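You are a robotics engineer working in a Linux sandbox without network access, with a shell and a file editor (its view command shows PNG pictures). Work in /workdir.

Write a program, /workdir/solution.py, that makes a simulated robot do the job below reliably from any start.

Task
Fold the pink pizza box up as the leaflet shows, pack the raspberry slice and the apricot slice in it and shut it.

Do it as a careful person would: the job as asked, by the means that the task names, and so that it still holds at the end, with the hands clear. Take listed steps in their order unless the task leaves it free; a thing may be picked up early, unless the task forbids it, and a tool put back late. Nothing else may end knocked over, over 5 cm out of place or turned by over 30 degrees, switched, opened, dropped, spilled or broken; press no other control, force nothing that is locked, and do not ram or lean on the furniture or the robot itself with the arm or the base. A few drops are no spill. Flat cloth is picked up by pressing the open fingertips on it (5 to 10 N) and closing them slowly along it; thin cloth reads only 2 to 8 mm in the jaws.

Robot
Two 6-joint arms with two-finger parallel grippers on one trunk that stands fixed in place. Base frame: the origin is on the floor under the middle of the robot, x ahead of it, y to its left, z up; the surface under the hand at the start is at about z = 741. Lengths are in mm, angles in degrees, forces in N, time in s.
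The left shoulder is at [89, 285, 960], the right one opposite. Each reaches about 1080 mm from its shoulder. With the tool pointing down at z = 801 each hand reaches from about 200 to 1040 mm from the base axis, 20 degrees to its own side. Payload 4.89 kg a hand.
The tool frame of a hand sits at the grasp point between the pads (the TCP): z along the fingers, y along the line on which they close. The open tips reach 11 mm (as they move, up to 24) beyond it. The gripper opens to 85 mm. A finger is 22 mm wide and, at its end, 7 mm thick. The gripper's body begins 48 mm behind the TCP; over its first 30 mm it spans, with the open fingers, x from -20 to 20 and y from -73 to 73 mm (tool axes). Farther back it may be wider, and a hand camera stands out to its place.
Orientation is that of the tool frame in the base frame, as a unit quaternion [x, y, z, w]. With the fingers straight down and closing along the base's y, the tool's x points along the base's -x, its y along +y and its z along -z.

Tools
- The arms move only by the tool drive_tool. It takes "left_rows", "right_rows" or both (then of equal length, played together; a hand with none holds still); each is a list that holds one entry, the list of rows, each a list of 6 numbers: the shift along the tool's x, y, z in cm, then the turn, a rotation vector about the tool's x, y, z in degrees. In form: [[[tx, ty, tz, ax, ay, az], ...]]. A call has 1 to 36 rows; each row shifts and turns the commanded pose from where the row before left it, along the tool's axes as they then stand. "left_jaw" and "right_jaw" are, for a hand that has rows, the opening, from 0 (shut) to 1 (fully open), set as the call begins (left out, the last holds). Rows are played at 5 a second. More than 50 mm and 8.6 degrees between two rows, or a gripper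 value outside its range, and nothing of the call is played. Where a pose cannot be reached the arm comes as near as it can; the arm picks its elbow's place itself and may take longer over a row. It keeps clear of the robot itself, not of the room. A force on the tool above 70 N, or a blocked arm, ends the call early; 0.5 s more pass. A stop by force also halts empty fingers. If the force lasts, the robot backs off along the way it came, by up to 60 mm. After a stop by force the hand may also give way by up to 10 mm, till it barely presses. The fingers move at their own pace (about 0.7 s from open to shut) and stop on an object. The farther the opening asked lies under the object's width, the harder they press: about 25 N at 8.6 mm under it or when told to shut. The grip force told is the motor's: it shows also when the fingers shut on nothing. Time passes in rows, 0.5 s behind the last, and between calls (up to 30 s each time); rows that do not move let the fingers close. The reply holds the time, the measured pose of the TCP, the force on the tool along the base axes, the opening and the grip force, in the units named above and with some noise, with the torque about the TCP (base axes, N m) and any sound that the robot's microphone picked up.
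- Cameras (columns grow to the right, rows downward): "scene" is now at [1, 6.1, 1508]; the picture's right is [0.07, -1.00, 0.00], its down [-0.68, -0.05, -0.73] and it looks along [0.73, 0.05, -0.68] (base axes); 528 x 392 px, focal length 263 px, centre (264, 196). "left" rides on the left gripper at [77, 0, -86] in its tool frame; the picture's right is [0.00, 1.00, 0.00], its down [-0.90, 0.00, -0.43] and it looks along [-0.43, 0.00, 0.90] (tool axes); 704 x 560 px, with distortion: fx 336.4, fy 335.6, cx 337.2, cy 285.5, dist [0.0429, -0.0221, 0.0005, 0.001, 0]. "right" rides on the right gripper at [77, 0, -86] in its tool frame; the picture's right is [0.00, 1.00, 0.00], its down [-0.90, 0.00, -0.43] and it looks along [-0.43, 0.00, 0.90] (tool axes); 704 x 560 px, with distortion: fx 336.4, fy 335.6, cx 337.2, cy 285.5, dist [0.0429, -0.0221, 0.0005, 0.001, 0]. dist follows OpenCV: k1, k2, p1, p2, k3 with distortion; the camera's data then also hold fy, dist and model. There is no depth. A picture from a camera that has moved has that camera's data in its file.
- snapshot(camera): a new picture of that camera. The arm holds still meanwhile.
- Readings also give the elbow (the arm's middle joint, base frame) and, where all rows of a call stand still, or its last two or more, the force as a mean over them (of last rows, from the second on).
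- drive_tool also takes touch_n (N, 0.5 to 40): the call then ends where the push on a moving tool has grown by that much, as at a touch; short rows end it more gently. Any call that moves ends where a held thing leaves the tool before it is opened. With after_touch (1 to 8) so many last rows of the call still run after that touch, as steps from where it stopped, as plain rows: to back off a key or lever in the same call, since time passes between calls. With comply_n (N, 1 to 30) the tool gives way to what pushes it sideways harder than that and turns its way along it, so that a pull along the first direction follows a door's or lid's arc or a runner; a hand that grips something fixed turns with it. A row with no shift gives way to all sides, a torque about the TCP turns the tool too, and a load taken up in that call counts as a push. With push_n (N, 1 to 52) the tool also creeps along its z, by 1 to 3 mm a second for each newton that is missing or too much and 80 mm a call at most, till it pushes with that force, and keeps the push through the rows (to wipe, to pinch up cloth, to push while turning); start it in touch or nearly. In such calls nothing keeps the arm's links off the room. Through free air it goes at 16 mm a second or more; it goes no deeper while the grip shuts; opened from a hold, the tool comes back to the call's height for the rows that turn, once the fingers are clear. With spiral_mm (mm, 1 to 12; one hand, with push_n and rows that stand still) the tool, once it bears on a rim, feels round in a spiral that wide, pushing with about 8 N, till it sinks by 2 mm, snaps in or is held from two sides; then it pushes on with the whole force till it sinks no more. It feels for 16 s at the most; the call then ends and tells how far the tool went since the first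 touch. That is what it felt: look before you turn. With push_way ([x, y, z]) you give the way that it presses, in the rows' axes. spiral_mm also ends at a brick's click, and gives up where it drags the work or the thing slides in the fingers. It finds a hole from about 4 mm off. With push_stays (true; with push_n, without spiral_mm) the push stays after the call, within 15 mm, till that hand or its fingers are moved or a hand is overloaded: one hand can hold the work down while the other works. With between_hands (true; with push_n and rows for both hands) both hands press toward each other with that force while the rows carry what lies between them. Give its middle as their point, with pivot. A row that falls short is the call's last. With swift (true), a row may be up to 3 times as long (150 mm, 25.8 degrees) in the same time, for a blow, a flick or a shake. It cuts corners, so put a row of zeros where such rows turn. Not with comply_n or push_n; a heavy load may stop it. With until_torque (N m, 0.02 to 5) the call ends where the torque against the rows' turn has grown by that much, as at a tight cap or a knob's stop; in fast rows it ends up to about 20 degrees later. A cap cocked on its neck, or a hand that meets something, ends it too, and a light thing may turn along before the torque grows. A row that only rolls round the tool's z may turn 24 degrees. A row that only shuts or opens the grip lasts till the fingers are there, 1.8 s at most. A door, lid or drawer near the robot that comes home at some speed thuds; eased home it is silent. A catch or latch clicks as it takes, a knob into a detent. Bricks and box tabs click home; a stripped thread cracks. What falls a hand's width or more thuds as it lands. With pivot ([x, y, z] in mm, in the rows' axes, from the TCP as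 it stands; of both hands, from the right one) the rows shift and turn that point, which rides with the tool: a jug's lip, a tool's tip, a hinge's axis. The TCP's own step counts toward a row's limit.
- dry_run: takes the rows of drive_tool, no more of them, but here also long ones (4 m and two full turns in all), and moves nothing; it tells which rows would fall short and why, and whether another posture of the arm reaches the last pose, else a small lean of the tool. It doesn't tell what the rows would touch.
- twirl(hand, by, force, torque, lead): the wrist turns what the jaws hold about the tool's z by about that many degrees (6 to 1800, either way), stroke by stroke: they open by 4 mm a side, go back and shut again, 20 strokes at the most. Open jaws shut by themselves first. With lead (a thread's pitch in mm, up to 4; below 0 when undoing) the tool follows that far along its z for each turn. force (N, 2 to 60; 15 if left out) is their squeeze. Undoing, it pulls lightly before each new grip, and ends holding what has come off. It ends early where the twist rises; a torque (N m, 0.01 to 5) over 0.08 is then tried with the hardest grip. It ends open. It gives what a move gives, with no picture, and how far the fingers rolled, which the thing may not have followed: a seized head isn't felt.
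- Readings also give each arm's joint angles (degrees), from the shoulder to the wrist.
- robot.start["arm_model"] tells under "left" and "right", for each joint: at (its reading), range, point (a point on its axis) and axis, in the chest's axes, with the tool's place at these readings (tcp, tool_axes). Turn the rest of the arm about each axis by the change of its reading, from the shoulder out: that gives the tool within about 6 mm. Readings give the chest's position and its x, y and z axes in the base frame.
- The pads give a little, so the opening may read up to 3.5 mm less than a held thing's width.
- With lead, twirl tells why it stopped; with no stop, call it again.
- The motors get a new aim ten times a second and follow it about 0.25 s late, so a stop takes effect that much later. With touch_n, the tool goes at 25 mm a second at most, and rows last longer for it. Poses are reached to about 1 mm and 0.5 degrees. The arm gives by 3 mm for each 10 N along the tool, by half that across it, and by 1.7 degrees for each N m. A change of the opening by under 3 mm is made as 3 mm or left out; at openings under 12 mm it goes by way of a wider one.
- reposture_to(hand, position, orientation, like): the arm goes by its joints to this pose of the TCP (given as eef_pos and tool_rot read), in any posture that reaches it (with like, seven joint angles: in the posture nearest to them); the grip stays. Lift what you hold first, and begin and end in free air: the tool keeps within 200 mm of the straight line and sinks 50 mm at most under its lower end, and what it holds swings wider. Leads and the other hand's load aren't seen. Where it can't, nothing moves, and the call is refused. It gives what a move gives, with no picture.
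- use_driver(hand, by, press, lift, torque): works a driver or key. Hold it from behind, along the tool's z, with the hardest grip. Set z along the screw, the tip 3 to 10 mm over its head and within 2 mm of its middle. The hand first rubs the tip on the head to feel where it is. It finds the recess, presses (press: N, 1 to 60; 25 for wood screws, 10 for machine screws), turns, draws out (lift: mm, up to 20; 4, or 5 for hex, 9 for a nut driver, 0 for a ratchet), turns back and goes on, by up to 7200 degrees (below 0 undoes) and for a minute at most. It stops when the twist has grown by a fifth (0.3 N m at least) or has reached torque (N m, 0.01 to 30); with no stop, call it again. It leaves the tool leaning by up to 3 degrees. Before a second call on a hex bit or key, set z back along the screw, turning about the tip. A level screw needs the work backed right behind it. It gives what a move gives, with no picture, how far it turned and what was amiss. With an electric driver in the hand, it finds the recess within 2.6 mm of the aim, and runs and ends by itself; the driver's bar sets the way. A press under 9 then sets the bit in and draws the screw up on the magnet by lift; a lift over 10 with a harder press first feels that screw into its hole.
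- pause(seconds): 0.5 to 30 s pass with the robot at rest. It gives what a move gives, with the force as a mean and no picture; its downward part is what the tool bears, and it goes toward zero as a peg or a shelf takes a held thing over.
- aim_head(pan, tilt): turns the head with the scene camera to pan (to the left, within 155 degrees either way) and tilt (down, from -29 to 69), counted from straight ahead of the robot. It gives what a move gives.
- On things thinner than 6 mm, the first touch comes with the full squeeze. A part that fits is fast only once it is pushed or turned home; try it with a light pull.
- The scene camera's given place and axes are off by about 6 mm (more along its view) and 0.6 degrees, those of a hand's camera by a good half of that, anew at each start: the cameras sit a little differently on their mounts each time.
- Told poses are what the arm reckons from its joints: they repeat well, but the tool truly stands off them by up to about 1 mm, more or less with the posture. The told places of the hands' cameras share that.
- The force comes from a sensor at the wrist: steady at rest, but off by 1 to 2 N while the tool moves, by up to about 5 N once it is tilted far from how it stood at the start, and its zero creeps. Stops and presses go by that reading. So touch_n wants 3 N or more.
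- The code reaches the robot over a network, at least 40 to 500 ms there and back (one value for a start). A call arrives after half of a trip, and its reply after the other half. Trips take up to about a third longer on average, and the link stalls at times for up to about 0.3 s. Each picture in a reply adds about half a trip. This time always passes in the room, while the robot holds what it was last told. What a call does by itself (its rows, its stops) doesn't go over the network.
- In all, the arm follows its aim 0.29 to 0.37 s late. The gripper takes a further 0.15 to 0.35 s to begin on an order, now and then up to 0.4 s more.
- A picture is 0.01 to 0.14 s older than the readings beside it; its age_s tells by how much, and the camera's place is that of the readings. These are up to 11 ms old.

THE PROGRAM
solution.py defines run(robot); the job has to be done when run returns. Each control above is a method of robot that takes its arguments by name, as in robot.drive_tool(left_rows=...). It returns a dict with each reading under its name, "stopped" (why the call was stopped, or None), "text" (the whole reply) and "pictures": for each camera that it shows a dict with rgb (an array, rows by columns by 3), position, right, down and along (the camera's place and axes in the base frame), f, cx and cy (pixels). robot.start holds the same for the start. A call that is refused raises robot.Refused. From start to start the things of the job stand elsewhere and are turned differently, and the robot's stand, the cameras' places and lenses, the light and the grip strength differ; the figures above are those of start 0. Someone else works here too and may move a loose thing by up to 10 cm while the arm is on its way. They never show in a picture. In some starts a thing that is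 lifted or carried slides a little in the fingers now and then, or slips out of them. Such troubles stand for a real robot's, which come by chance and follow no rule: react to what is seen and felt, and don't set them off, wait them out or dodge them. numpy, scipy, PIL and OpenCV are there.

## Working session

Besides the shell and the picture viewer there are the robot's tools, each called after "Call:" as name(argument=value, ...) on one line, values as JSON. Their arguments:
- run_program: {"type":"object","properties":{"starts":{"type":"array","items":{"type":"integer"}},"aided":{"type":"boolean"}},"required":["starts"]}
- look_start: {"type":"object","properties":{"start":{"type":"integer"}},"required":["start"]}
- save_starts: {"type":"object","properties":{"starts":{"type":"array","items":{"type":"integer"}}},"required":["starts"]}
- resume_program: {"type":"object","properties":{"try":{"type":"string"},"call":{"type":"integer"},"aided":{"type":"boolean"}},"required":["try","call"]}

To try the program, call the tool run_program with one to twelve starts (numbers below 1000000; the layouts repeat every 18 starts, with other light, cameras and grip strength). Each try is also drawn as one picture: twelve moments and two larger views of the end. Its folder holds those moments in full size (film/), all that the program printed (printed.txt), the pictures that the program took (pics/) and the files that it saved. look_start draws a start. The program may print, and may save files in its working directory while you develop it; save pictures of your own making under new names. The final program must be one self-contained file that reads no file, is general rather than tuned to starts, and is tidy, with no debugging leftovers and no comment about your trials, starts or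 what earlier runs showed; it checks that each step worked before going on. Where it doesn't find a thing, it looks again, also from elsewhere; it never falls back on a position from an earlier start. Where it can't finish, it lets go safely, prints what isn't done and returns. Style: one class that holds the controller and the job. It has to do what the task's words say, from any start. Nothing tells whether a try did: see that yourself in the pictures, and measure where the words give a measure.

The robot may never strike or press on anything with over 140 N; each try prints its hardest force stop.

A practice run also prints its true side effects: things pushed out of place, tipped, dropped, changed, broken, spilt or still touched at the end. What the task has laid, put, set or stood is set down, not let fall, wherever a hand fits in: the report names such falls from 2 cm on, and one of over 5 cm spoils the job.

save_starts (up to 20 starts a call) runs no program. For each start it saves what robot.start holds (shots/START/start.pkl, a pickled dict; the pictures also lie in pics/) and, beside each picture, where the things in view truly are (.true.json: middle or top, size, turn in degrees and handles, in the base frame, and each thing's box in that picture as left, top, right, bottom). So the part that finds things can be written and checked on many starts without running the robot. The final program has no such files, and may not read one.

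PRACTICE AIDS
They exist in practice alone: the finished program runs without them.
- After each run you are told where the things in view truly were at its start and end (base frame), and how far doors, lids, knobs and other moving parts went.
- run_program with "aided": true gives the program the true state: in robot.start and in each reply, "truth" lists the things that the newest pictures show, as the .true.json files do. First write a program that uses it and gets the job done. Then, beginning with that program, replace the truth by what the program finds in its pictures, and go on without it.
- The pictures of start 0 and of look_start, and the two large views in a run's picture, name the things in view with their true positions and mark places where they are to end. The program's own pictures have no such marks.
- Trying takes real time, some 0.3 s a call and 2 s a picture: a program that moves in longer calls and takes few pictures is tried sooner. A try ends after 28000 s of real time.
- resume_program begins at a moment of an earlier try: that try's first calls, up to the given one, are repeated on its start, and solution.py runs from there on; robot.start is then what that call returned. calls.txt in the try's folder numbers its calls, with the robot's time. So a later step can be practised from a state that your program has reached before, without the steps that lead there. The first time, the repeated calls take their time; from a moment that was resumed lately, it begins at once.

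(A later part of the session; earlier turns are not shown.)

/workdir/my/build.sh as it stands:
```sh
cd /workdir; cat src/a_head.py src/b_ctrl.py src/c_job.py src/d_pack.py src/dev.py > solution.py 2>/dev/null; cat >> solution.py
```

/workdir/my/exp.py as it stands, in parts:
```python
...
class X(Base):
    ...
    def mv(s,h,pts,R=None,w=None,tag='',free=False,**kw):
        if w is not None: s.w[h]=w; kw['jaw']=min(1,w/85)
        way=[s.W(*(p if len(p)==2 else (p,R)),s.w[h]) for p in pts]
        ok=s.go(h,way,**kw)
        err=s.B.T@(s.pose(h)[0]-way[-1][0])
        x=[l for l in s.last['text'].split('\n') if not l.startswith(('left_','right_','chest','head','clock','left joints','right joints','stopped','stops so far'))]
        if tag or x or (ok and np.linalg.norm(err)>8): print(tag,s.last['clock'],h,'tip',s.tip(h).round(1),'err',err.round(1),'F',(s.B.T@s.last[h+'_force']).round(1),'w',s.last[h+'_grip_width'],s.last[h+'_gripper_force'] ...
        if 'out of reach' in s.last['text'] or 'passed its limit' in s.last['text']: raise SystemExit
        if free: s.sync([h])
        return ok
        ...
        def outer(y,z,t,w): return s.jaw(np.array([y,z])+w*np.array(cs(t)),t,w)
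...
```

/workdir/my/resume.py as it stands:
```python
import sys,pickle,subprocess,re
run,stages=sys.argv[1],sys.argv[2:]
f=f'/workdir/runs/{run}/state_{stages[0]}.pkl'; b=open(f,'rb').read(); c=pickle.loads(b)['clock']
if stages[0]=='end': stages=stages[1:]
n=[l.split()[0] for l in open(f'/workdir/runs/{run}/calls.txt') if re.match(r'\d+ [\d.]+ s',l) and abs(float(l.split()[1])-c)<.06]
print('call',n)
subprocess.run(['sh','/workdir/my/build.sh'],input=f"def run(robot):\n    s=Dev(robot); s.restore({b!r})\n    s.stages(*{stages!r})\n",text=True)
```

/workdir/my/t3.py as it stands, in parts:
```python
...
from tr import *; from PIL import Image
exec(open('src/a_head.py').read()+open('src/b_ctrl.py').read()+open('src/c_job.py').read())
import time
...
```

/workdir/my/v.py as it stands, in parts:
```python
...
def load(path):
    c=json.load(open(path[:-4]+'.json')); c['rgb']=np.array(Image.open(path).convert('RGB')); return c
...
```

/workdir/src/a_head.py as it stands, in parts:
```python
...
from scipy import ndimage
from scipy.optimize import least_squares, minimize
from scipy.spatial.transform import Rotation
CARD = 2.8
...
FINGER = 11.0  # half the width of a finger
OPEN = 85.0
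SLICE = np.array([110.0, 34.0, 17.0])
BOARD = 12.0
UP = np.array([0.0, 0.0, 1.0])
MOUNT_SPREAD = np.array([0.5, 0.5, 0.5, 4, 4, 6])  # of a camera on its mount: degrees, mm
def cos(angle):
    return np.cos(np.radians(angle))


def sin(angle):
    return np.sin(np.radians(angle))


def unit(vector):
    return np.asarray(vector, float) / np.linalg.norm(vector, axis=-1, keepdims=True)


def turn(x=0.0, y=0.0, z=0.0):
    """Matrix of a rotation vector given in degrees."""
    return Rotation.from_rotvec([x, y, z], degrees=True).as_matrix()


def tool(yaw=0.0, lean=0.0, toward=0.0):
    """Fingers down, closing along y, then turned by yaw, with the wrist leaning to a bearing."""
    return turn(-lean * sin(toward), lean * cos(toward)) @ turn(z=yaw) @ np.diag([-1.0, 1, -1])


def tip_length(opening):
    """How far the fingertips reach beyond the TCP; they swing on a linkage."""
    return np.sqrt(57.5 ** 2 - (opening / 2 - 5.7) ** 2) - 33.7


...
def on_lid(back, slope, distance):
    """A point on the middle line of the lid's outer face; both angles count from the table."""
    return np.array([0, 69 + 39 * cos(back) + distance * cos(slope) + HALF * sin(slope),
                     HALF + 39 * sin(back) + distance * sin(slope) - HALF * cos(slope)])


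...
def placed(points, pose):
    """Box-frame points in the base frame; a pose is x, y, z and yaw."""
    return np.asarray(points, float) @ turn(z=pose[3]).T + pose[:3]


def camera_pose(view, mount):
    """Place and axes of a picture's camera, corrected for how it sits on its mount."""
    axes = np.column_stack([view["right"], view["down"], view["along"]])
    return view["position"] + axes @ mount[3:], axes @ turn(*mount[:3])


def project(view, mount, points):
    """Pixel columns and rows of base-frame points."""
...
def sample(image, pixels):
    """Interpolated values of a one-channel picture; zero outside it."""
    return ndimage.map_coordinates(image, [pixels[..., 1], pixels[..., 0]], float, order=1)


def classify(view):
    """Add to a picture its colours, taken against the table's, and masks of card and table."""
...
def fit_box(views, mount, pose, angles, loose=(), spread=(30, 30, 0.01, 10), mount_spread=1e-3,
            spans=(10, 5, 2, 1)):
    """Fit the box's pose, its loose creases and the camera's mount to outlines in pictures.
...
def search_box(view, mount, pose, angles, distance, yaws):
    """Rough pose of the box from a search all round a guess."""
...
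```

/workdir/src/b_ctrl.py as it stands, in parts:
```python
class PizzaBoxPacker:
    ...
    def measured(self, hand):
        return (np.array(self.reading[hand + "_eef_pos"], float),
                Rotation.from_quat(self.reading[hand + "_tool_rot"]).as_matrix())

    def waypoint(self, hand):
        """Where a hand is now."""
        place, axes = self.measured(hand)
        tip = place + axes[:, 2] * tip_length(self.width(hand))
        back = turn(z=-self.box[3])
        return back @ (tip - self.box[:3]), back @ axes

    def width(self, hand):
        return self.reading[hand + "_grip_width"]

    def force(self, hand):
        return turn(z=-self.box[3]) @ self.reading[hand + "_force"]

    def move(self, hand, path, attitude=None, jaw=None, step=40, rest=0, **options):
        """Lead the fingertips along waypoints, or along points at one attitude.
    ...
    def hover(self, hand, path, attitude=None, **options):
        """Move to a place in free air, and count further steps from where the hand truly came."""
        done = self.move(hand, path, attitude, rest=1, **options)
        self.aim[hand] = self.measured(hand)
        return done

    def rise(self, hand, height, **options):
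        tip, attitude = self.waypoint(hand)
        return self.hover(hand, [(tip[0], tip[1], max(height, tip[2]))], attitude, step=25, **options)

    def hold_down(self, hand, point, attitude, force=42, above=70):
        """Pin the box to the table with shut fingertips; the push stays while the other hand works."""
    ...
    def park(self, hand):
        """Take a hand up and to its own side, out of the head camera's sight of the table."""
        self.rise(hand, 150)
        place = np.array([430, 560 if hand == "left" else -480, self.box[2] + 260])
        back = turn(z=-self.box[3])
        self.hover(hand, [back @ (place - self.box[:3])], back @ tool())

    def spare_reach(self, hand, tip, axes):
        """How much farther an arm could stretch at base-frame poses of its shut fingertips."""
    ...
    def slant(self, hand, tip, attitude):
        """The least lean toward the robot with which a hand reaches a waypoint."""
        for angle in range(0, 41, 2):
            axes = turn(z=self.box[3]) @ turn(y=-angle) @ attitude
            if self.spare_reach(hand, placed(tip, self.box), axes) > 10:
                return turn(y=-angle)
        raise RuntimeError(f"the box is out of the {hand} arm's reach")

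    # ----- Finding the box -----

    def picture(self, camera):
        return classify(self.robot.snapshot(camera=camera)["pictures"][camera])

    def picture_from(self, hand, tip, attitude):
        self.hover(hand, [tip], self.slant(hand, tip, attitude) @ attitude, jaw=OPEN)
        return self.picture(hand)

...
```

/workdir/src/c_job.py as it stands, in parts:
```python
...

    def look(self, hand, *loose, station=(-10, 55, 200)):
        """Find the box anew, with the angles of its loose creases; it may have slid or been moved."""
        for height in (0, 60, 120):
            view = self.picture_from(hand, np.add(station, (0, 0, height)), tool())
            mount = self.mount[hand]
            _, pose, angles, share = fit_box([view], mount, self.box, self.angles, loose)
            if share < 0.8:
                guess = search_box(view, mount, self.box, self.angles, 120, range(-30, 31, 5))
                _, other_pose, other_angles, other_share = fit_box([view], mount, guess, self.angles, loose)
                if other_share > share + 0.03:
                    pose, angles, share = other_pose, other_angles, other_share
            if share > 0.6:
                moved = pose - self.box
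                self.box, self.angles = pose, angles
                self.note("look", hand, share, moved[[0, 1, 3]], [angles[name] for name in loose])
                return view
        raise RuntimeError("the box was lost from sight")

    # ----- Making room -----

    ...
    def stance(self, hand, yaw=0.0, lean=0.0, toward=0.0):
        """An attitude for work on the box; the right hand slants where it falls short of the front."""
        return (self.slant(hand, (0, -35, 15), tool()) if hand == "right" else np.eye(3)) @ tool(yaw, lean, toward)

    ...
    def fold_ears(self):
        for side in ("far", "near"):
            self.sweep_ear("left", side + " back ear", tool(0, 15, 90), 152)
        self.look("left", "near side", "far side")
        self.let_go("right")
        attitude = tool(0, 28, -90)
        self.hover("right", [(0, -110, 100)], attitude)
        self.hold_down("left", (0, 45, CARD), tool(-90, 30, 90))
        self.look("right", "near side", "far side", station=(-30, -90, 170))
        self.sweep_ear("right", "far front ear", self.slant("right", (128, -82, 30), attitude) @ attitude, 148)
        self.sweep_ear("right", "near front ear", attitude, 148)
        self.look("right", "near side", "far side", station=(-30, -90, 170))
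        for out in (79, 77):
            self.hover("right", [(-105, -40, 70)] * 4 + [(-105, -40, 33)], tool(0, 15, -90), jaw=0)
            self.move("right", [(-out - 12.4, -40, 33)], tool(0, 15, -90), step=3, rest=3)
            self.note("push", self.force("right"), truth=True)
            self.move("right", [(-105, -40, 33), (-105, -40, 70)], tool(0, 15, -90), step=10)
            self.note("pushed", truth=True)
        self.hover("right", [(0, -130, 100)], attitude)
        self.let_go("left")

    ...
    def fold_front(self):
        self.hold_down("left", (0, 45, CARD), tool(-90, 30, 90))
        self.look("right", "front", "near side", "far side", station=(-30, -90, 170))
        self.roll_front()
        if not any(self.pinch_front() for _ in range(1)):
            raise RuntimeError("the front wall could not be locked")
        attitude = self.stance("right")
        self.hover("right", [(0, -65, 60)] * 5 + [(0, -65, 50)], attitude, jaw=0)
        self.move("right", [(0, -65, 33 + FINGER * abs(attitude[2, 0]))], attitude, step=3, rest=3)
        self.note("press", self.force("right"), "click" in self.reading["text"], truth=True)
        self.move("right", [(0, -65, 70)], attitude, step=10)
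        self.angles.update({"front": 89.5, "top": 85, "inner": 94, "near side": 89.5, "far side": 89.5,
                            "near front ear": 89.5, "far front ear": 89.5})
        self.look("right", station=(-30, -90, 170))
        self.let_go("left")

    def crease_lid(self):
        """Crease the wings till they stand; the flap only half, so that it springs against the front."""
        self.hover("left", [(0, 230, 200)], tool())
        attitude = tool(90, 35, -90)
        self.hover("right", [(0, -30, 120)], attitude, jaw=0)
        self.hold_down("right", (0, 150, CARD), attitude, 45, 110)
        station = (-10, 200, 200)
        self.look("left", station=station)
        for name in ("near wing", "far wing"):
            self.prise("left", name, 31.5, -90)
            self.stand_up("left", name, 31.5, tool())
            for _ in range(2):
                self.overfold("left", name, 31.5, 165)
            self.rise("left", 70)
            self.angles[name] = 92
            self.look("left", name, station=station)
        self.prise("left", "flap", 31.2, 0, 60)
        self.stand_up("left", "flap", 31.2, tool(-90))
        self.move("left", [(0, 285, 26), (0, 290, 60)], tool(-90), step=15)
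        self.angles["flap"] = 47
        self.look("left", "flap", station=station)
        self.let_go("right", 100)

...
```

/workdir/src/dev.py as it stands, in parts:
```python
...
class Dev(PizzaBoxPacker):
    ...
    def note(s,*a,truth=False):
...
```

View /workdir/my/a.png

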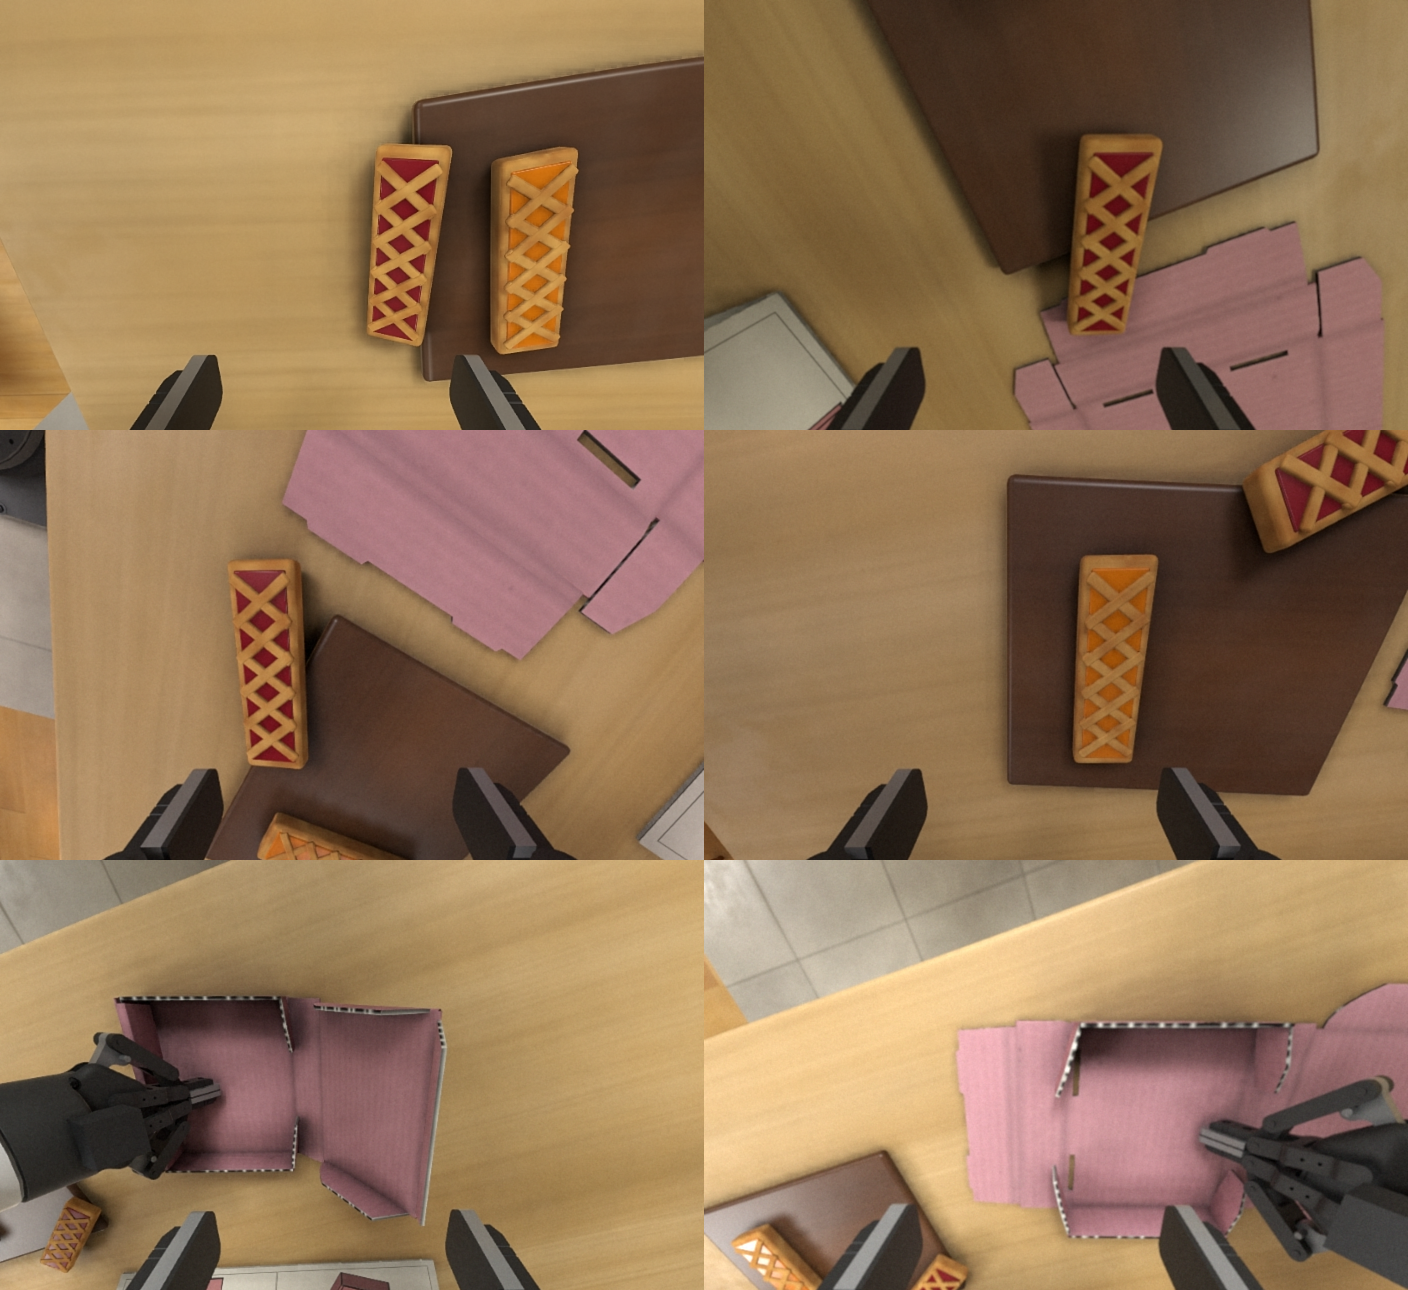

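```bash
cd /workdir && cat > my/t4.py <<'E'
import pickle; from PIL import Image
exec(open('src/a_head.py').read())
rows=[]
X,Y=np.meshgrid(np.arange(-62,62,.2),np.arange(-22,22,.2))
for s,n in ((17,12),(7,12),(10,13),(10,10),(7,11)):
    d=pickle.load(open(f'runs/031_start{s}/v0{n}_right.pkl','rb')); v=classify(d['view']); t={t['name']:t for t in d['truth']}['apricot slice' if n>11 else 'raspberry slice']
    P=np.stack([X,Y,0*X+7],-1)@turn(z=t['yaw']).T+t['centre']; px=project(v,d['mount'],P).astype(np.float32)
    o=cv2.remap(v['rgb'],px[...,0],px[...,1],cv2.INTER_CUBIC); r,b=sample(v['red'],px),sample(v['blue'],px)
    m=(abs(X)<45)&(abs(Y)>14)&(abs(Y)<15.5); c=(abs(X)<2)&(abs(Y)<2); f=(abs(abs(X)-10)<2)&(abs(Y)<2)
    print(t,[(np.median(r[k]).round(2),np.median(b[k]).round(2)) for k in (m,c,f)])
    g=(255*np.clip(1-np.hypot(r-.13,b+.27)/.35,0,1)).astype(np.uint8)
    o[10::50,10::50]=(0,255,0); o[11::50,10::50]=(0,255,0)
    rows.append(np.hstack([o,np.dstack([g]*3)]))
Image.fromarray(np.vstack(rows)).save('my/a.png')
E
python3 my/t4.py
```

```text
{'name': 'apricot slice', 'centre': [823.0, -62.0, 758.0], 'size': [110.0, 34.0, 17.0], 'yaw': 18.0, 'tilt': 0, 'foot_top_z': [750.0, 767.0]} [(np.float64(0.15), np.float64(-0.24)), (np.float64(0.11), np.float64(-0.22)), (np.float64(0.41), np.float64(-1.42))]
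{'name': 'apricot slice', 'centre': [786.0, -211.0, 761.0], 'size': [110.0, 34.0, 17.0], 'yaw': -3.0, 'tilt': 0, 'foot_top_z': [752.0, 769.0]} [(np.float64(0.17), np.float64(-0.25)), (np.float64(0.11), np.float64(-0.24)), (np.float64(0.43), np.float64(-1.62))]
{'name': 'apricot slice', 'centre': [824.0, -151.0, 762.0], 'size': [110.0, 34.0, 17.0], 'yaw': -1.0, 'tilt': 0, 'foot_top_z': [754.0, 771.0]} [(np.float64(0.16), np.float64(-0.26)), (np.float64(0.11), np.float64(-0.23)), (np.float64(0.42), np.float64(-1.36))]
{'name': 'raspberry slice', 'centre': [731.0, -42.0, 759.0], 'size': [110.0, 34.0, 17.0], 'yaw': -64.0, 'tilt': 12, 'foot_top_z': [742.0, 777.0]} [(np.float64(0.16), np.float64(-0.2)), (np.float64(0.11), np.float64(-0.23)), (np.float64(1.73), np.float64(0.91))]
{'name': 'raspberry slice', 'centre': [828.0, -67.0, 760.0], 'size': [110.0, 34.0, 17.0], 'yaw': 61.0, 'tilt': 9, 'foot_top_z': [743.0, 778.0]} [(np.float64(0.19), np.float64(-0.28)), (np.float64(0.15), np.float64(-0.27)), (np.float64(1.13), np.float64(0.44))]
```

View /workdir/my/a.png

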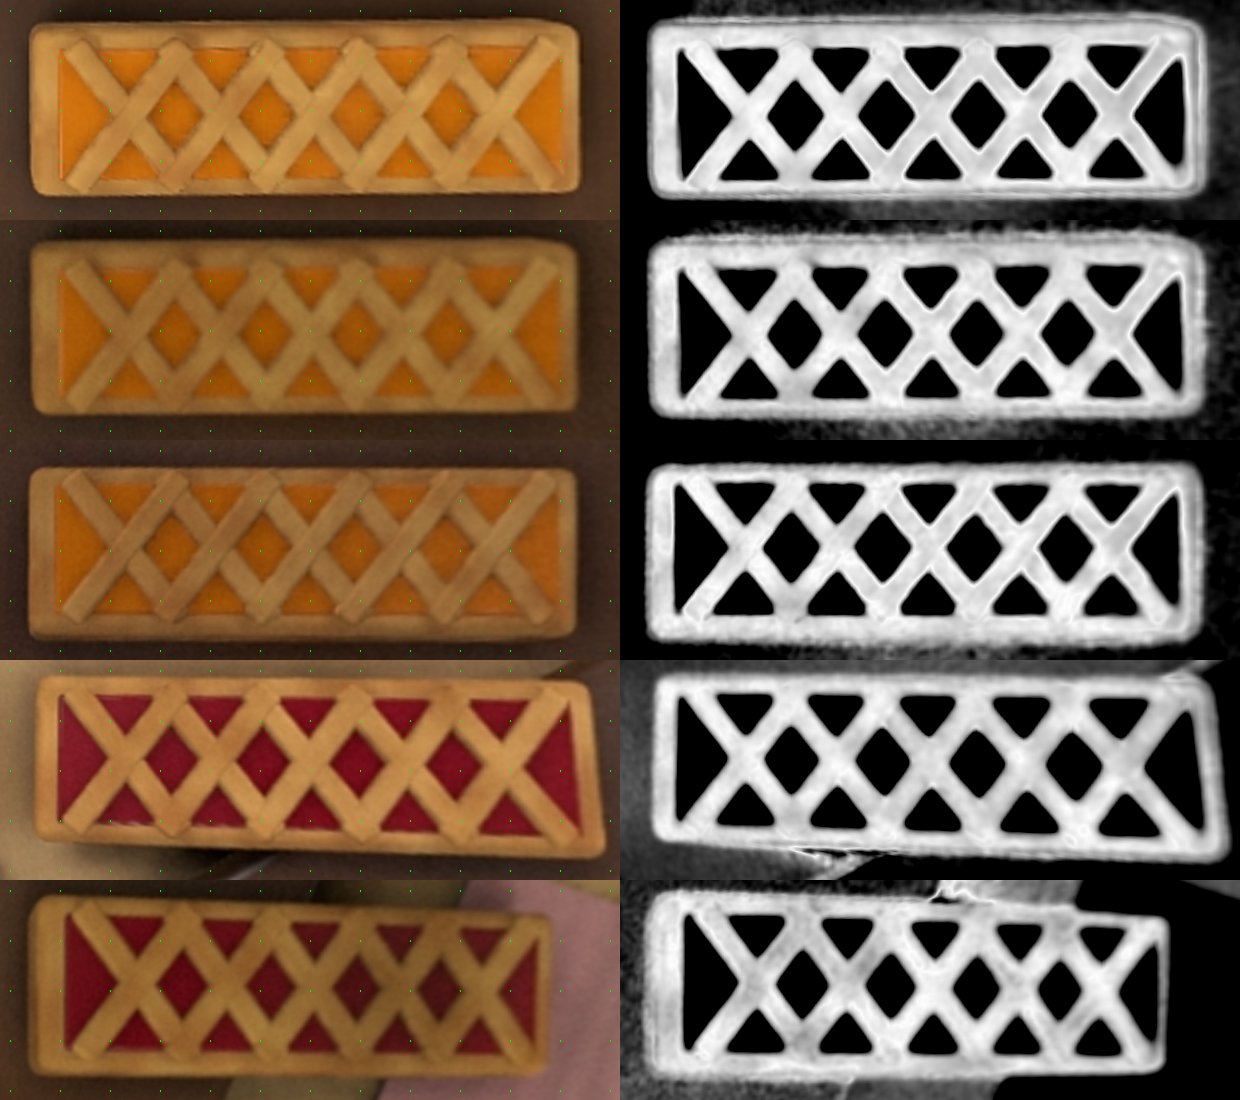

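```bash
cd /workdir && cat >> src/a_head.py <<'E'

def lattice():
    """Points on the top of a slice, and whether each shows pastry rather than filling."""
    x, y = np.mgrid[-54:55:1.5, -16.5:17:1.5]
    from_cross = abs(x - 18.2 * np.clip(np.round(x / 18.2), -2, 2))
    depth = np.max([3.6 - abs(from_cross - 0.8 * abs(y)), abs(x) - 50.3, abs(y) - 13.3], axis=0)
    return np.stack([x, y, np.full(x.shape, 7.0)], -1), np.clip(0.5 + depth / 2.5, 0, 1).astype(np.float32)


LATTICE_POINTS, LATTICE = lattice()


def pastry(view, blur):
    likeness = np.clip(1.2 - np.hypot(view["red"] - 0.14, view["blue"] + 0.25) / 0.3, 0, 1)
    return cv2.GaussianBlur(likeness, (0, 0), blur)


def match_slices(view, mount, around, reach):
    """Middles and yaws of level slices in a picture, at most reach mm from a place; the best first."""
    image = pastry(view, 1.0)
    steps = np.arange(-reach - 54, reach + 55, 1.5)
    grid = np.stack([*np.meshgrid(steps, steps[25:-25], indexing="ij"), np.zeros((len(steps), len(steps) - 50))], -1)
    peaks = []
    for yaw in range(0, 180, 3):
        points = around + grid @ turn(z=yaw).T
        pixels = project(view, mount, points).astype(np.float32)
        score = cv2.matchTemplate(cv2.remap(image, pixels, None, cv2.INTER_LINEAR), LATTICE, cv2.TM_CCOEFF_NORMED)
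        for row, column in np.argwhere((score > 0.38) & (score == ndimage.maximum_filter(score, 15))):
            peaks.append((score[row, column], points[row + 36, column + 11], yaw))
    found = []
    for _, middle, yaw in sorted(peaks, key=lambda peak: -peak[0]):
        if not any((abs((middle - other) @ turn(z=turned))[:2] < (70, 28)).all() for other, turned in found):
            found.append((middle, yaw))
    return found


def fit_slice(views, mount, middle, axes):
    """Fit a slice's lattice to pictures; gives its middle, its axes and the correlation reached."""
    def pose(values):
        return middle + axes @ values[:3], axes @ turn(*values[3:] * (4, 2, 2))

    def mismatch(values):
        place, turned = pose(values)
        points = place + LATTICE_POINTS @ turned.T
        seen = [sample(image, project(view, mount, points)).ravel() for image, view in zip(images, views)]
        return np.concatenate([(part - part.mean()) / (part.std() + 1e-3) - wanted for part in seen])

    wanted = (LATTICE.ravel() - LATTICE.mean()) / LATTICE.std()
    state = np.zeros(6)
    for blur in (4.0, 1.5):
        images = [pastry(view, blur) for view in views]
        state = least_squares(mismatch, state + 0.01, x_scale=3.0, xtol=1e-4, ftol=1e-5, max_nfev=40).x
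    return (*pose(state), 1 - np.mean(mismatch(state) ** 2) / 2)


def meeting_point(views, mount, points):
    """Where the lines of sight through one point of each picture come closest."""
    places = [camera_pose(view, mount)[0] for view in views]
    across = [np.eye(3) - np.outer(way, way) for way in unit(np.subtract(points, places))]
    return np.linalg.solve(sum(across), sum(matrix @ place for matrix, place in zip(across, places)))


E
python3 - <<'E'
s=open('/workdir/src/a_head.py').read().replace('\n\n\n\ndef lattice','\n\n\ndef lattice').replace('least_squares, minimize','least_squares'); open('/workdir/src/a_head.py','w').write(s)
E
cat > my/t5.py <<'E'
import pickle,time
exec(open('src/a_head.py').read()); np.set_printoptions(suppress=True,precision=1)
for s in (17,7,10):
  for n in (10,12):
    D=[pickle.load(open(f'runs/031_start{s}/v0{k}_right.pkl','rb')) for k in (n,n+1)]; V=[classify(d['view']) for d in D]; m=D[0]['mount']
    t={t['name']:t for t in D[0]['truth']}['apricot slice' if n>11 else 'raspberry slice']; t0=time.time()
    g=np.array([*t['centre'][:2],D[0]['box'][2]+20.5])+[8,-6,0]
    M=[match_slices(v,m,g,90) for v in V]; B=[min(x,key=lambda k:np.linalg.norm(k[0]-g)) for x in M]
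    top=[b[0]+0*UP for b in B]
    c=meeting_point(V,m,top); c2,A,q=fit_slice(V,m,c-7*UP,turn(z=B[0][1]))
    print(s,t['name'][:4],[len(x) for x in M],c-t['centre'],c2-t['centre'],Rotation.from_matrix(A).as_euler('ZYX',degrees=True),t['yaw'],t['tilt'],round(q,2),round(time.time()-t0,1))
E
python3 my/t5.py
```

```text
17 rasp [2, 2] [-1.1 -2.3 11.1] [-0.5  0.5  1.6] [ 6.8  4.  23.6] -173.0 22 0.91 0.2
17 apri [2, 2] [-0.2  0.8  8. ] [0.1 0.5 0.5] [17.7  0.2  0.2] 18.0 0 0.94 0.2
7 rasp [6, 2] [-0.5 -1.3 12. ] [ 0.7 -0.9  0.6] [60.3  9.2 -6.4] 61.0 9 0.81 0.2
7 apri [1, 1] [-1.4 -0.2 11. ] [-0.3  0.   1.1] [176.7  -1.1  -0.3] -3.0 0 0.93 0.2
10 rasp [3, 1] [-1.7 -1.3  7.3] [-0.3 -0.3  1.5] [116.    5.1 -13.6] -64.0 12 0.94 0.2
10 apri [1, 1] [-0.5  0.   8.6] [-0.7  0.3  1.1] [-0.7  0.5  0.5] -1.0 0 0.94 0.2
```

```bash
cd /workdir && python3 - <<'E'
p='/workdir/src/a_head.py'; s=open(p).read()
s=s.replace('np.full(x.shape, 7.0)','np.full(x.shape, 8.0)')
a=s.index('def match_slices'); b=s.index('def fit_slice'); c=s.index('def meeting_point')
s=s[:a]+s[b:c]+'''def find_slices(view, mount, around, reach):
    """Middles and axes of the slices in a picture that lie within about reach mm of a place."""
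    image = pastry(view, 1.0)
    x, y = np.mgrid[-reach - 54:reach + 54:1.5, -reach - 17:reach + 17:1.5]
    grid = np.stack([x, y, np.full(x.shape, 8.0)], -1)
    peaks = []
    for yaw in range(0, 180, 4):
        points = around + grid @ turn(z=yaw).T
        flat = cv2.remap(image, project(view, mount, points).astype(np.float32), None, cv2.INTER_LINEAR)
        score = cv2.matchTemplate(flat, LATTICE, cv2.TM_CCOEFF) / (LATTICE.var() * LATTICE.size)
        for row, column in np.argwhere((score > 0.25) & (score == ndimage.maximum_filter(score, 9))):
            peaks.append((score[row, column], points[row + 36, column + 11] - 8 * UP, turn(z=yaw)))
    found = []

    def is_new(place):
        return not any((abs((place - middle) @ axes)[:2] < (80, 26)).all() for middle, axes in found)

    for _, place, axes in sorted(peaks, key=lambda peak: -peak[0])[:80]:
        if is_new(place):
            place, axes, match = fit_slice([view], mount, place, axes)
            if match > 0.72 and is_new(place):
                found.append((place, axes))
    return found


'''
open(p,'w').write(s)
E
cat > my/t5.py <<'E'
import pickle,time,glob,sys
exec(open('src/a_head.py').read()); np.set_printoptions(suppress=True,precision=1)
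for f in sys.argv[1:]:
    d=pickle.load(open(f,'rb')); v=classify(d['view']); m=d['mount']; T=d['truth']
    if isinstance(T,list): T={t['name']:t for t in T}
    S=[t for k,t in T.items() if 'slice' in k]; t0=time.time()
    if not S: continue
    g=np.array([*np.mean([t['centre'][:2] for t in S],0),d['box'][2]+20.5]); out=[]
    for c,A in find_slices(v,m,g,150):
        t=min(S,key=lambda t:np.linalg.norm(c-t['centre'])); out.append(f"{t['name'][:4]} {c-t['centre']} {Rotation.from_matrix(A).as_euler('ZYX',degrees=True)[1:]} {t['tilt']} q{fit_slice([v],m,c,A)[2]:.2f}")
    print(f[5:-4],*out,round(time.time()-t0,1),sep=' | ')
E
python3 my/t5.py runs/031_start{17,7,10}/v01[012]_right.pkl runs/032_start*/v01[012]_right.pkl runs/033_start2/v012_left.pkl
```

```text
031_start17/v010_right | apri [ 0.6  1.5 -1.4] [-0.3 -3.1] 0 q0.91 | rasp [-0.2  1.2 -0.7] [ 3.4 22.7] 22 q0.95 | 0.3
031_start17/v011_right | apri [ 0.5  0.4 -1. ] [ 0.  -1.9] 0 q0.95 | rasp [ 0.2  0.4 -1.3] [ 3.  23.3] 22 q0.89 | 0.2
031_start17/v012_right | apri [ 0.3  0.5 -1.1] [-0.3 -3. ] 0 q0.95 | rasp [-0.2  0.7 -1.1] [ 3.  23.7] 22 q0.92 | 0.2
031_start7/v010_right | rasp [ 1.1 -0.2 -1.6] [ 8.  -9.5] 9 q0.79 | 0.2
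031_start7/v011_right | rasp [-0.1 -1.  -0.2] [ 9.5 -0. ] 9 q0.88 | 0.2
031_start7/v012_right | apri [ 0.6  0.4 -2.1] [0.4 2.5] 0 q0.95 | 0.2
031_start10/v010_right | rasp [ 0.2 -0.6 -0.8] [  5.6 -10.5] 12 q0.96 | 0.7
031_start10/v011_right | rasp [-0.2 -0.9 -0.8] [  6.  -13.7] 12 q0.94 | 0.5
031_start10/v012_right | apri [-0.2  0.2 -0.8] [-0.2 -3.1] 0 q0.95 | 0.3
032_start2/v010_right | rasp [ 6.1 -5.3 -4.6] [ 1.  -0.1] 0 q0.73 | 0.2
032_start2/v011_right | 0.8
032_start2/v012_right | 0.1
032_start7/v011_right | rasp [ 2.9 -4.2 -3.1] [ 9.9 -2.6] 12 q0.74 | 0.2
032_start7/v012_right | 1.5
033_start2/v012_left | 0.6
```

```bash
cd /workdir && python3 - <<'E'
p='/workdir/src/a_head.py'; s=open(p).read()
s=s.replace('np.clip(1.2 - np.hypot(view["red"] - 0.14, view["blue"] + 0.25) / 0.3, 0, 1)','np.maximum(1 - np.hypot((view["red"] - 0.13) / 0.6, (view["blue"] + 0.23) / 0.8), 0)')
s=s.replace('score > 0.25','score > 0.15').replace('np.full(x.shape, 8.0)], -1), np.clip','np.full(x.shape, 7.3)], -1), np.clip').replace('for blur in (4.0, 1.5)','for blur in (3.5, 1.0)')
open(p,'w').write(s)
E
python3 my/t5.py runs/031_start{17,7,10}/v01[02]_right.pkl runs/032_start*/v01[012]_right.pkl runs/033_start2/v012_left.pkl runs/031_start*/v00[234]_left.pkl | grep -v 'left | [0-9.]*$'
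python3 - <<'E'
import pickle,numpy as np
from PIL import Image
exec(open('src/a_head.py').read())
f=['runs/032_start2/v010_right.pkl','runs/032_start2/v011_right.pkl','runs/032_start7/v012_right.pkl']
V=[classify(pickle.load(open(p,'rb'))['view']) for p in f]
Image.fromarray(np.vstack([np.hstack([v['rgb'][60:400,:400] for v in V]),np.hstack([np.dstack([(255*pastry(v,1)).astype(np.uint8)]*3)[60:400,:400] for v in V])])).save('my/a.png')
E
```

```text
031_start17/v010_right | apri [ 0.5  1.8 -0.7] [-0.3 -2. ] 0 q0.93 | rasp [ 0.   1.  -0.3] [ 3.2 22.7] 22 q0.96 | 0.3
031_start17/v012_right | apri [ 0.3  0.7 -0.6] [-0.4 -2.5] 0 q0.96 | rasp [-0.2  0.3 -0. ] [ 3.2 22.6] 22 q0.94 | 0.3
031_start7/v010_right | rasp [ 0.7 -0.4  0.1] [ 8.6 -7.5] 9 q0.88 | 0.3
031_start7/v012_right | apri [ 0.6  0.6 -1.5] [0.5 2.2] 0 q0.96 | 0.4
031_start10/v010_right | rasp [ 0.2 -0.8 -0.3] [  6.4 -10.5] 12 q0.97 | 0.3
031_start10/v012_right | apri [-0.2  0.4 -0.1] [-0.2 -3. ] 0 q0.95 | 0.7
032_start2/v010_right | rasp [ 2.6 -3.3 -1. ] [0.5 0.1] 0 q0.77 | 0.2
032_start2/v011_right | rasp [ 1.6 -2.8  0.4] [ 0.5 -0.4] 0 q0.72 | 0.2
032_start2/v012_right | 0.1
032_start7/v011_right | rasp [ 3. -4. -2.] [10.  -4.6] 12 q0.84 | 0.2
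032_start7/v012_right | 3.0
031_start7/v002_left | rasp [-3.2 -9.6 -1.4] [ 9.3 -1. ] 9 q0.77 | 0.2
031_start7/v003_left | rasp [-1.  -4.3  2.7] [ 7.3 -0.8] 9 q0.74 | 0.2
```

View /workdir/my/a.png

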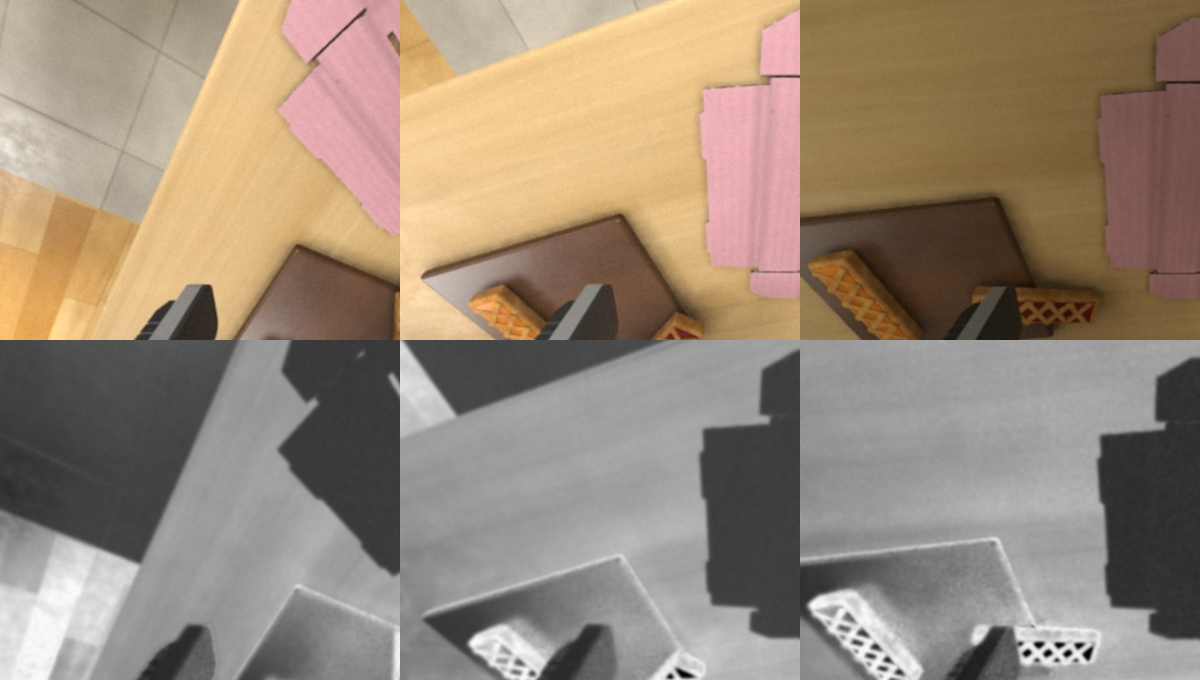

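```bash
cd /workdir && python3 - <<'E'
import pickle,glob
exec(open('src/a_head.py').read())
for r in ('031_start7','031_start10','032_start2'):
  for c in ('left','right'):
    o=[]
    for f in sorted(glob.glob(f'runs/{r}/v*_{c}.pkl'))[:8]:
        v=classify(pickle.load(open(f,'rb'))['view']); L=np.log(cv2.GaussianBlur(np.asarray(v["rgb"], np.float32), (0, 0), 0.8) + 4)[0,0]
        o.append('%.2f/%.2f/%.1f'%(L[0]-L[1]-v['red'][0,0],L[2]-L[1]-v['blue'][0,0],L[1]-v['light'][0,0]))
    print(r,c,*o)
E
```

```text
031_start7 left 0.22/-0.43/4.7 0.22/-0.46/4.9 0.23/-0.47/4.7 0.24/-0.47/4.7 0.22/-0.48/4.8
031_start7 right 0.21/-0.47/4.7 0.22/-0.48/4.5 0.23/-0.49/4.6 0.23/-0.51/4.7 0.19/-0.41/4.9 0.20/-0.45/4.8 0.20/-0.45/4.7
031_start10 left 0.17/-0.33/4.9 0.16/-0.33/5.0 0.16/-0.35/4.9 0.17/-0.35/4.9 0.16/-0.35/5.0
031_start10 right 0.22/-0.34/4.9 0.22/-0.34/4.9 0.23/-0.38/4.8 0.22/-0.34/5.0 0.22/-0.34/4.9 0.22/-0.36/4.8 0.23/-0.36/4.8
032_start2 left 0.17/-0.33/5.1 0.19/-0.40/5.0 0.19/-0.39/5.0 0.22/-0.43/4.8 0.20/-0.42/4.9 0.19/-0.40/5.0 0.19/-0.41/5.0 0.19/-0.40/5.0
032_start2 right 0.18/-0.35/5.2 0.18/-0.34/5.3 0.19/-0.39/5.1 0.18/-0.35/5.1
```

```bash
cd /workdir && cat > src/d_pack.py <<'E'
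    # ----- Packing -----

    def slices(self, hand, view, around, reach):
        """Box-frame poses of the slices in a hand's picture."""
        found = find_slices(view, self.mount[hand], placed(around, self.box), reach)
        found = [self.in_box_frame(*pose) for pose in found]
        self.note("slices", *[[*middle, *Rotation.from_matrix(axes).as_euler("ZYX", degrees=True)] for middle, axes in found])
        return [(middle, axes) for middle, axes in found if 0 < middle[2] < 65 and axes[2, 2] > 0.7]

    def loose_slice(self):
        """Look along the table for the nearest slice that lies outside the box."""
        for x, y in ((70, -270), (50, -430), (130, -150), (-50, -200), (130, -350), (-50, -400), (40, -580)):
            view = self.picture_from("right", (x, y, 150), tool(0, 10, 180))
            found = [pose for pose in self.slices("right", view, (x, y, 20), 230) if abs(pose[0][:2]).max() > 75]
            if found:
                return min(found, key=lambda pose: np.linalg.norm(pose[0]))
        raise RuntimeError("a slice was not found")

    def choose_grip(self, middle, axes, place):
        """The hand, and its lean along the slice, that reach both a slice and its place most easily."""
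        options = []
        for hand, cost in (("right", 0), ("left", 22)):
            for lean in range(0, 36, 5):
                for flipped in (axes, axes @ turn(z=180)):
                    grip = tool(0, lean, 180)
                    spare = [self.spare_reach(hand, placed((*tip[:2], 60), self.box), turn(z=self.box[3]) @ attitude)
                             for tip, attitude in ((middle, flipped @ grip), (place, grip))]
                    if min(spare) > 10:
                        outward = flipped[:, 0] @ unit(middle - self.shoulder(hand))
                        options.append((cost + lean - 5 * outward, hand, flipped, grip))
        if not options:
            raise RuntimeError("a slice lies out of reach")
        return min(options, key=lambda option: option[0])[1:]

    def pick(self, hand, middle, axes, grip):
        """Take a slice by its long sides, barely squeezing it. Tells whether it is held."""
        attitude = axes @ grip
        self.rise(hand, 200 if hand == "left" else 110)
        self.hover(hand, [(*middle[:2], self.waypoint(hand)[0][2])], self.reachable(hand, middle + 200 * UP, attitude), jaw=44)
        views = [self.picture_from(hand, middle + offset, attitude)
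                 for offset in (axes @ (15, 30, 0) + 70 * UP, 38 * UP)]
        *pose, match = fit_slice(views, self.mount[hand], placed(middle, self.box), turn(z=self.box[3]) @ axes)
        found, axes = self.in_box_frame(*pose)
        self.note("close", match, found - middle, found, Rotation.from_matrix(axes).as_euler("ZYX", degrees=True))
        if match < 0.7:
            return False
        attitude = axes @ grip
        tip = found + axes[:, 2] * (FINGER * abs(grip[2, 0]) - 5.5)
        tip[2] = max(tip[2], 1.5 + FINGER * abs(attitude[2, 0]) + 29 * abs(attitude[2, 1]))
        self.hover(hand, [tip + 24 * axes[:, 2]], attitude, step=15)
        self.move(hand, [tip], attitude, step=6, rest=2)
        self.note("down", self.force(hand))
        for opening in (39, 35.5, 32, 29):
            self.move(hand, [tip], attitude, jaw=opening, rest=5)
            self.note("grip", opening, self.width(hand), self.reading[hand + "_gripper_force"], self.force(hand))
            if opening < 34 and self.reading[hand + "_gripper_force"] > 0.9:
                return self.move(hand, [(*tip[:2], CARRY + tip[2] - found[2])], attitude, step=10)
        return False

    def put(self, hand, place, grip):
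        """Carry the held slice low over the front wall and set it down on the box's floor."""
        level = (FINGER * abs(grip[2, 0]) - 5.5) * UP
        before = np.array([0, -120, CARRY])
        if not self.hover(hand, [before + level], grip, step=20):
            return
        view = self.picture(hand)
        *pose, match = fit_slice([view], self.mount[hand], placed(before, self.box), turn(z=self.box[3]))
        if not self.locate(hand, view):
            self.look(hand, station=(-10, -60, 150))
            self.hover(hand, [before + level], grip, step=20)
        (middle, axes), (tip, attitude) = self.in_box_frame(*pose), self.waypoint(hand)
        self.note("held", match, middle, Rotation.from_matrix(axes).as_euler("ZYX", degrees=True), self.reading[hand + "_gripper_force"])
        if match > 0.6:
            level, grip = (tip - middle) @ axes, axes.T @ attitude
        if self.hover(hand, [before + level, (*place[:2], CARRY) + level], grip, step=20):
            self.move(hand, [place + level], grip, step=8, rest=2)
            self.note("put", self.force(hand), self.reading[hand + "_gripper_force"])

    def pack(self):
        places = [np.array([0, y, CARD + SLICE[2] / 2]) for y in (27, -26)]
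        self.park("left")
        for _ in range(8):
            view = self.look("right", station=(10, -20, 150))
            inside = [pose for pose in self.slices("right", view, places[0], 100) if abs(pose[0][:2]).max() <= 75]

            def lies_at(pose, place):
                return (abs(pose[0] - place) < (18, 8, 7)).all() and abs(pose[1][0, 0]) > cos(8)

            vacant = [place for place in places if not any(lies_at(pose, place) for pose in inside)]
            if not vacant:
                return
            astray = [pose for pose in inside if not any(lies_at(pose, place) for place in places)]
            middle, axes = max(astray, key=lambda pose: pose[0][2]) if astray else self.loose_slice()
            hand, axes, grip = self.choose_grip(middle, axes, vacant[0])
            self.note("choice", hand, np.degrees(np.arcsin(abs(grip[2, 0]))))
            if hand == "left":
                self.park("right")
            if self.pick(hand, middle, axes, grip):
                self.put(hand, vacant[0], grip)
            self.move(hand, [self.waypoint(hand)], jaw=40, rest=6)
            self.rise(hand, 200 if hand == "left" else 110)
            if hand == "left":
                self.park("left")
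        raise RuntimeError("the slices could not be packed")

    # ----- Shutting -----

    def shut(self):
        def behind(back, slope, distance, lean):
            return on_lid(back, slope, distance) + OPEN / 2 * np.array([0, cos(lean), -sin(lean)]), tool(0, lean, 90)

        def rock(lean, y=70.6, z=30):
            return (0, y - OPEN / 2 * cos(lean), z + OPEN / 2 * sin(lean)), tool(0, lean, 90)

        self.hold_down("right", (0, -76, 38.3), tool(90, 15, -90), 22, 90)
        self.look("left", "back", "lid", station=(-10, 150, 250))
        self.hover("left", [((0, 300, 230), tool(0, 30, 90)), ((0, 290, 90), tool(0, 45, 90)), behind(35, 40, 115, 45)], jaw=OPEN)
        self.move("left", [behind(*place) for place in ((45, 52, 115, 45), (60, 70, 112, 45), (75, 90, 108, 45),
                           (88, 110, 100, 45), (90, 125, 92, 42), (90, 140, 84, 40))] + [rock(36, 72)], step=15, rest=2)
        self.note("lid", self.force("left"), truth=True)
        tip, attitude = self.waypoint("right")
        self.aim["right"] = self.measured("right")
        self.hover("right", [tip + (0, -4, 25), tip + (0, -30, 35)], attitude, step=10)
        self.note("left go", self.force("left"), truth=True)
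        attitude = self.stance("right", 90, 3, -90)
        self.hover("right", [(0, -108, 58)], attitude)
        self.move("left", [rock(30), rock(25)], step=8, rest=2)
        self.picture("left"); self.picture("right")
        self.note("rock25", self.force("left"), truth=True)

        def face(y, z):
            return 0, y - FINGER, z + 7 * abs(attitude[2, 1])

        self.move("right", [face(-80, 58), face(-70, 53), face(-63, 49), face(-54, 47)], attitude, step=4, rest=2)
        self.note("flap", self.force("right"), truth=True)
        self.move("left", [rock(22), rock(19)], step=3, rest=2)
        self.note("rock19", self.force("left"), truth=True)
        self.move("right", [face(-61, 47)], attitude)
        self.move("left", [rock(16), rock(14)], step=3, rest=2)
        self.note("rock14", self.force("left"), truth=True)
        self.move("right", [face(-90, 60)], attitude, step=10)
        self.move("left", [rock(12), rock(10)], step=3, rest=2)
        self.note("rock10", self.force("left"), truth=True)
        self.move("left", [rock(10, 75, 36), rock(10, 85, 60), rock(10, 150, 160)], step=15)
        self.angles.update({"back": 87, "lid": 92, "flap": 85, "near wing": 88, "far wing": 88})
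        self.look("left", "lid")
        self.picture_from("right", (0, -120, 60), tool(90, 30, -90))
        self.park("left")
        self.park("right")
        self.note("end", truth=True)

E
python3 - <<'E'
p='src/a_head.py'; s=open(p).read()
s=s.replace('BOARD = 12.0\n',"CARRY = 58.0  # height of a carried slice's middle\n").replace('match > 0.72','match > 0.62')
open(p,'w').write(s)
p='src/b_ctrl.py'; s=open(p).read()
s=s.replace('''        tip = place + axes[:, 2] * tip_length(self.width(hand))
        back = turn(z=-self.box[3])
        return back @ (tip - self.box[:3]), back @ axes
''','''        return self.in_box_frame(place + axes[:, 2] * tip_length(self.width(hand)), axes)
''').replace('''    def waypoint(''','''    def in_box_frame(self, place, axes):
        back = turn(z=-self.box[3])
        return back @ (place - self.box[:3]), back @ axes

    def shoulder(self, hand):
        place = np.add(self.robot.start["arm_model"][hand]["point"][0], self.robot.start["chest position"])
        return self.in_box_frame(place, np.eye(3))[0]

    def waypoint(''')
s=s.replace('''        back = turn(z=-self.box[3])
        self.hover(hand, [back @ (place - self.box[:3])], back @ tool())''','''        self.hover(hand, [self.in_box_frame(place, tool())])''')
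s=s.replace('''    # ----- Finding the box''','''    def reachable(self, hand, tip, attitude):
        """An attitude for free air, leaning toward the shoulder as far as the arm's length asks."""
        x, y, _ = unit((self.shoulder(hand) - tip) * (1, 1, 0))
        for angle in range(0, 61, 3):
            leaning = turn(-angle * y, angle * x) @ attitude
            if self.spare_reach(hand, placed(tip, self.box), turn(z=self.box[3]) @ leaning) > 10:
                return leaning
        raise RuntimeError(f"a place is out of the {hand} arm's reach")

    # ----- Finding the box''')
s=s.replace("self.slant(hand, tip, attitude) @ attitude, jaw=OPEN)","self.reachable(hand, tip, attitude))")
s=s.replace('''        return self.hover(hand, [(tip[0], tip[1], max(height, tip[2]))], attitude, step=25, **options)''','''        tip[2] = max(height, tip[2])
        return self.hover(hand, [tip], self.reachable(hand, tip, attitude), step=25, **options)''')
open(p,'w').write(s)
p='src/c_job.py'; s=open(p).read()
a=s.index('    def look('); b=s.index('    # ----- Making room')
s=s[:a]+'''    def locate(self, hand, view, *loose):
        """Find the box anew in a picture, with its loose creases; it may have slid or been moved."""
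        mount = self.mount[hand]
        _, pose, angles, share = fit_box([view], mount, self.box, self.angles, loose)
        if share < 0.8:
            guess = search_box(view, mount, self.box, self.angles, 120, range(-30, 31, 5))
            _, *other = fit_box([view], mount, guess, self.angles, loose)
            if other[2] > share + 0.05:
                pose, angles, share = other
        moved = pose - self.box
        if share > 0.6:
            self.box, self.angles = pose, angles
        self.note("look", hand, share, moved[[0, 1, 3]], [angles[name] for name in loose])
        return share > 0.6

    def look(self, hand, *loose, station=(-10, 55, 200)):
        """Locate the box from above, rising for a wider view if need be."""
        for height in (0, 60, 120):
            view = self.picture_from(hand, station + height * UP, tool())
            if self.locate(hand, view, *loose):
                return view
        raise RuntimeError("the box was lost from sight")

'''+s[b:]
a=s.index('        for out in (79, 77)'); b=s.index('        self.hover("right", [(0, -130, 100)], attitude)')
s=s[:a]+s[b:]
s=s.replace('for _ in range(1)):\n            raise RuntimeError("the front wall','for _ in range(3)):\n            raise RuntimeError("the front wall')
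open(p,'w').write(s)
E
python3 my/resume.py 033_start2 end pack shut;  python3 -c "import solution"; tail -2 runs/033_start2/calls.txt; head -2 runs/033_start2/calls.txt
```

```text
call ['261']
260 500.5 s snapshot
261 502.5 s drive_tool
1 1.1 s drive_tool
2 3.5 s drive_tool
```

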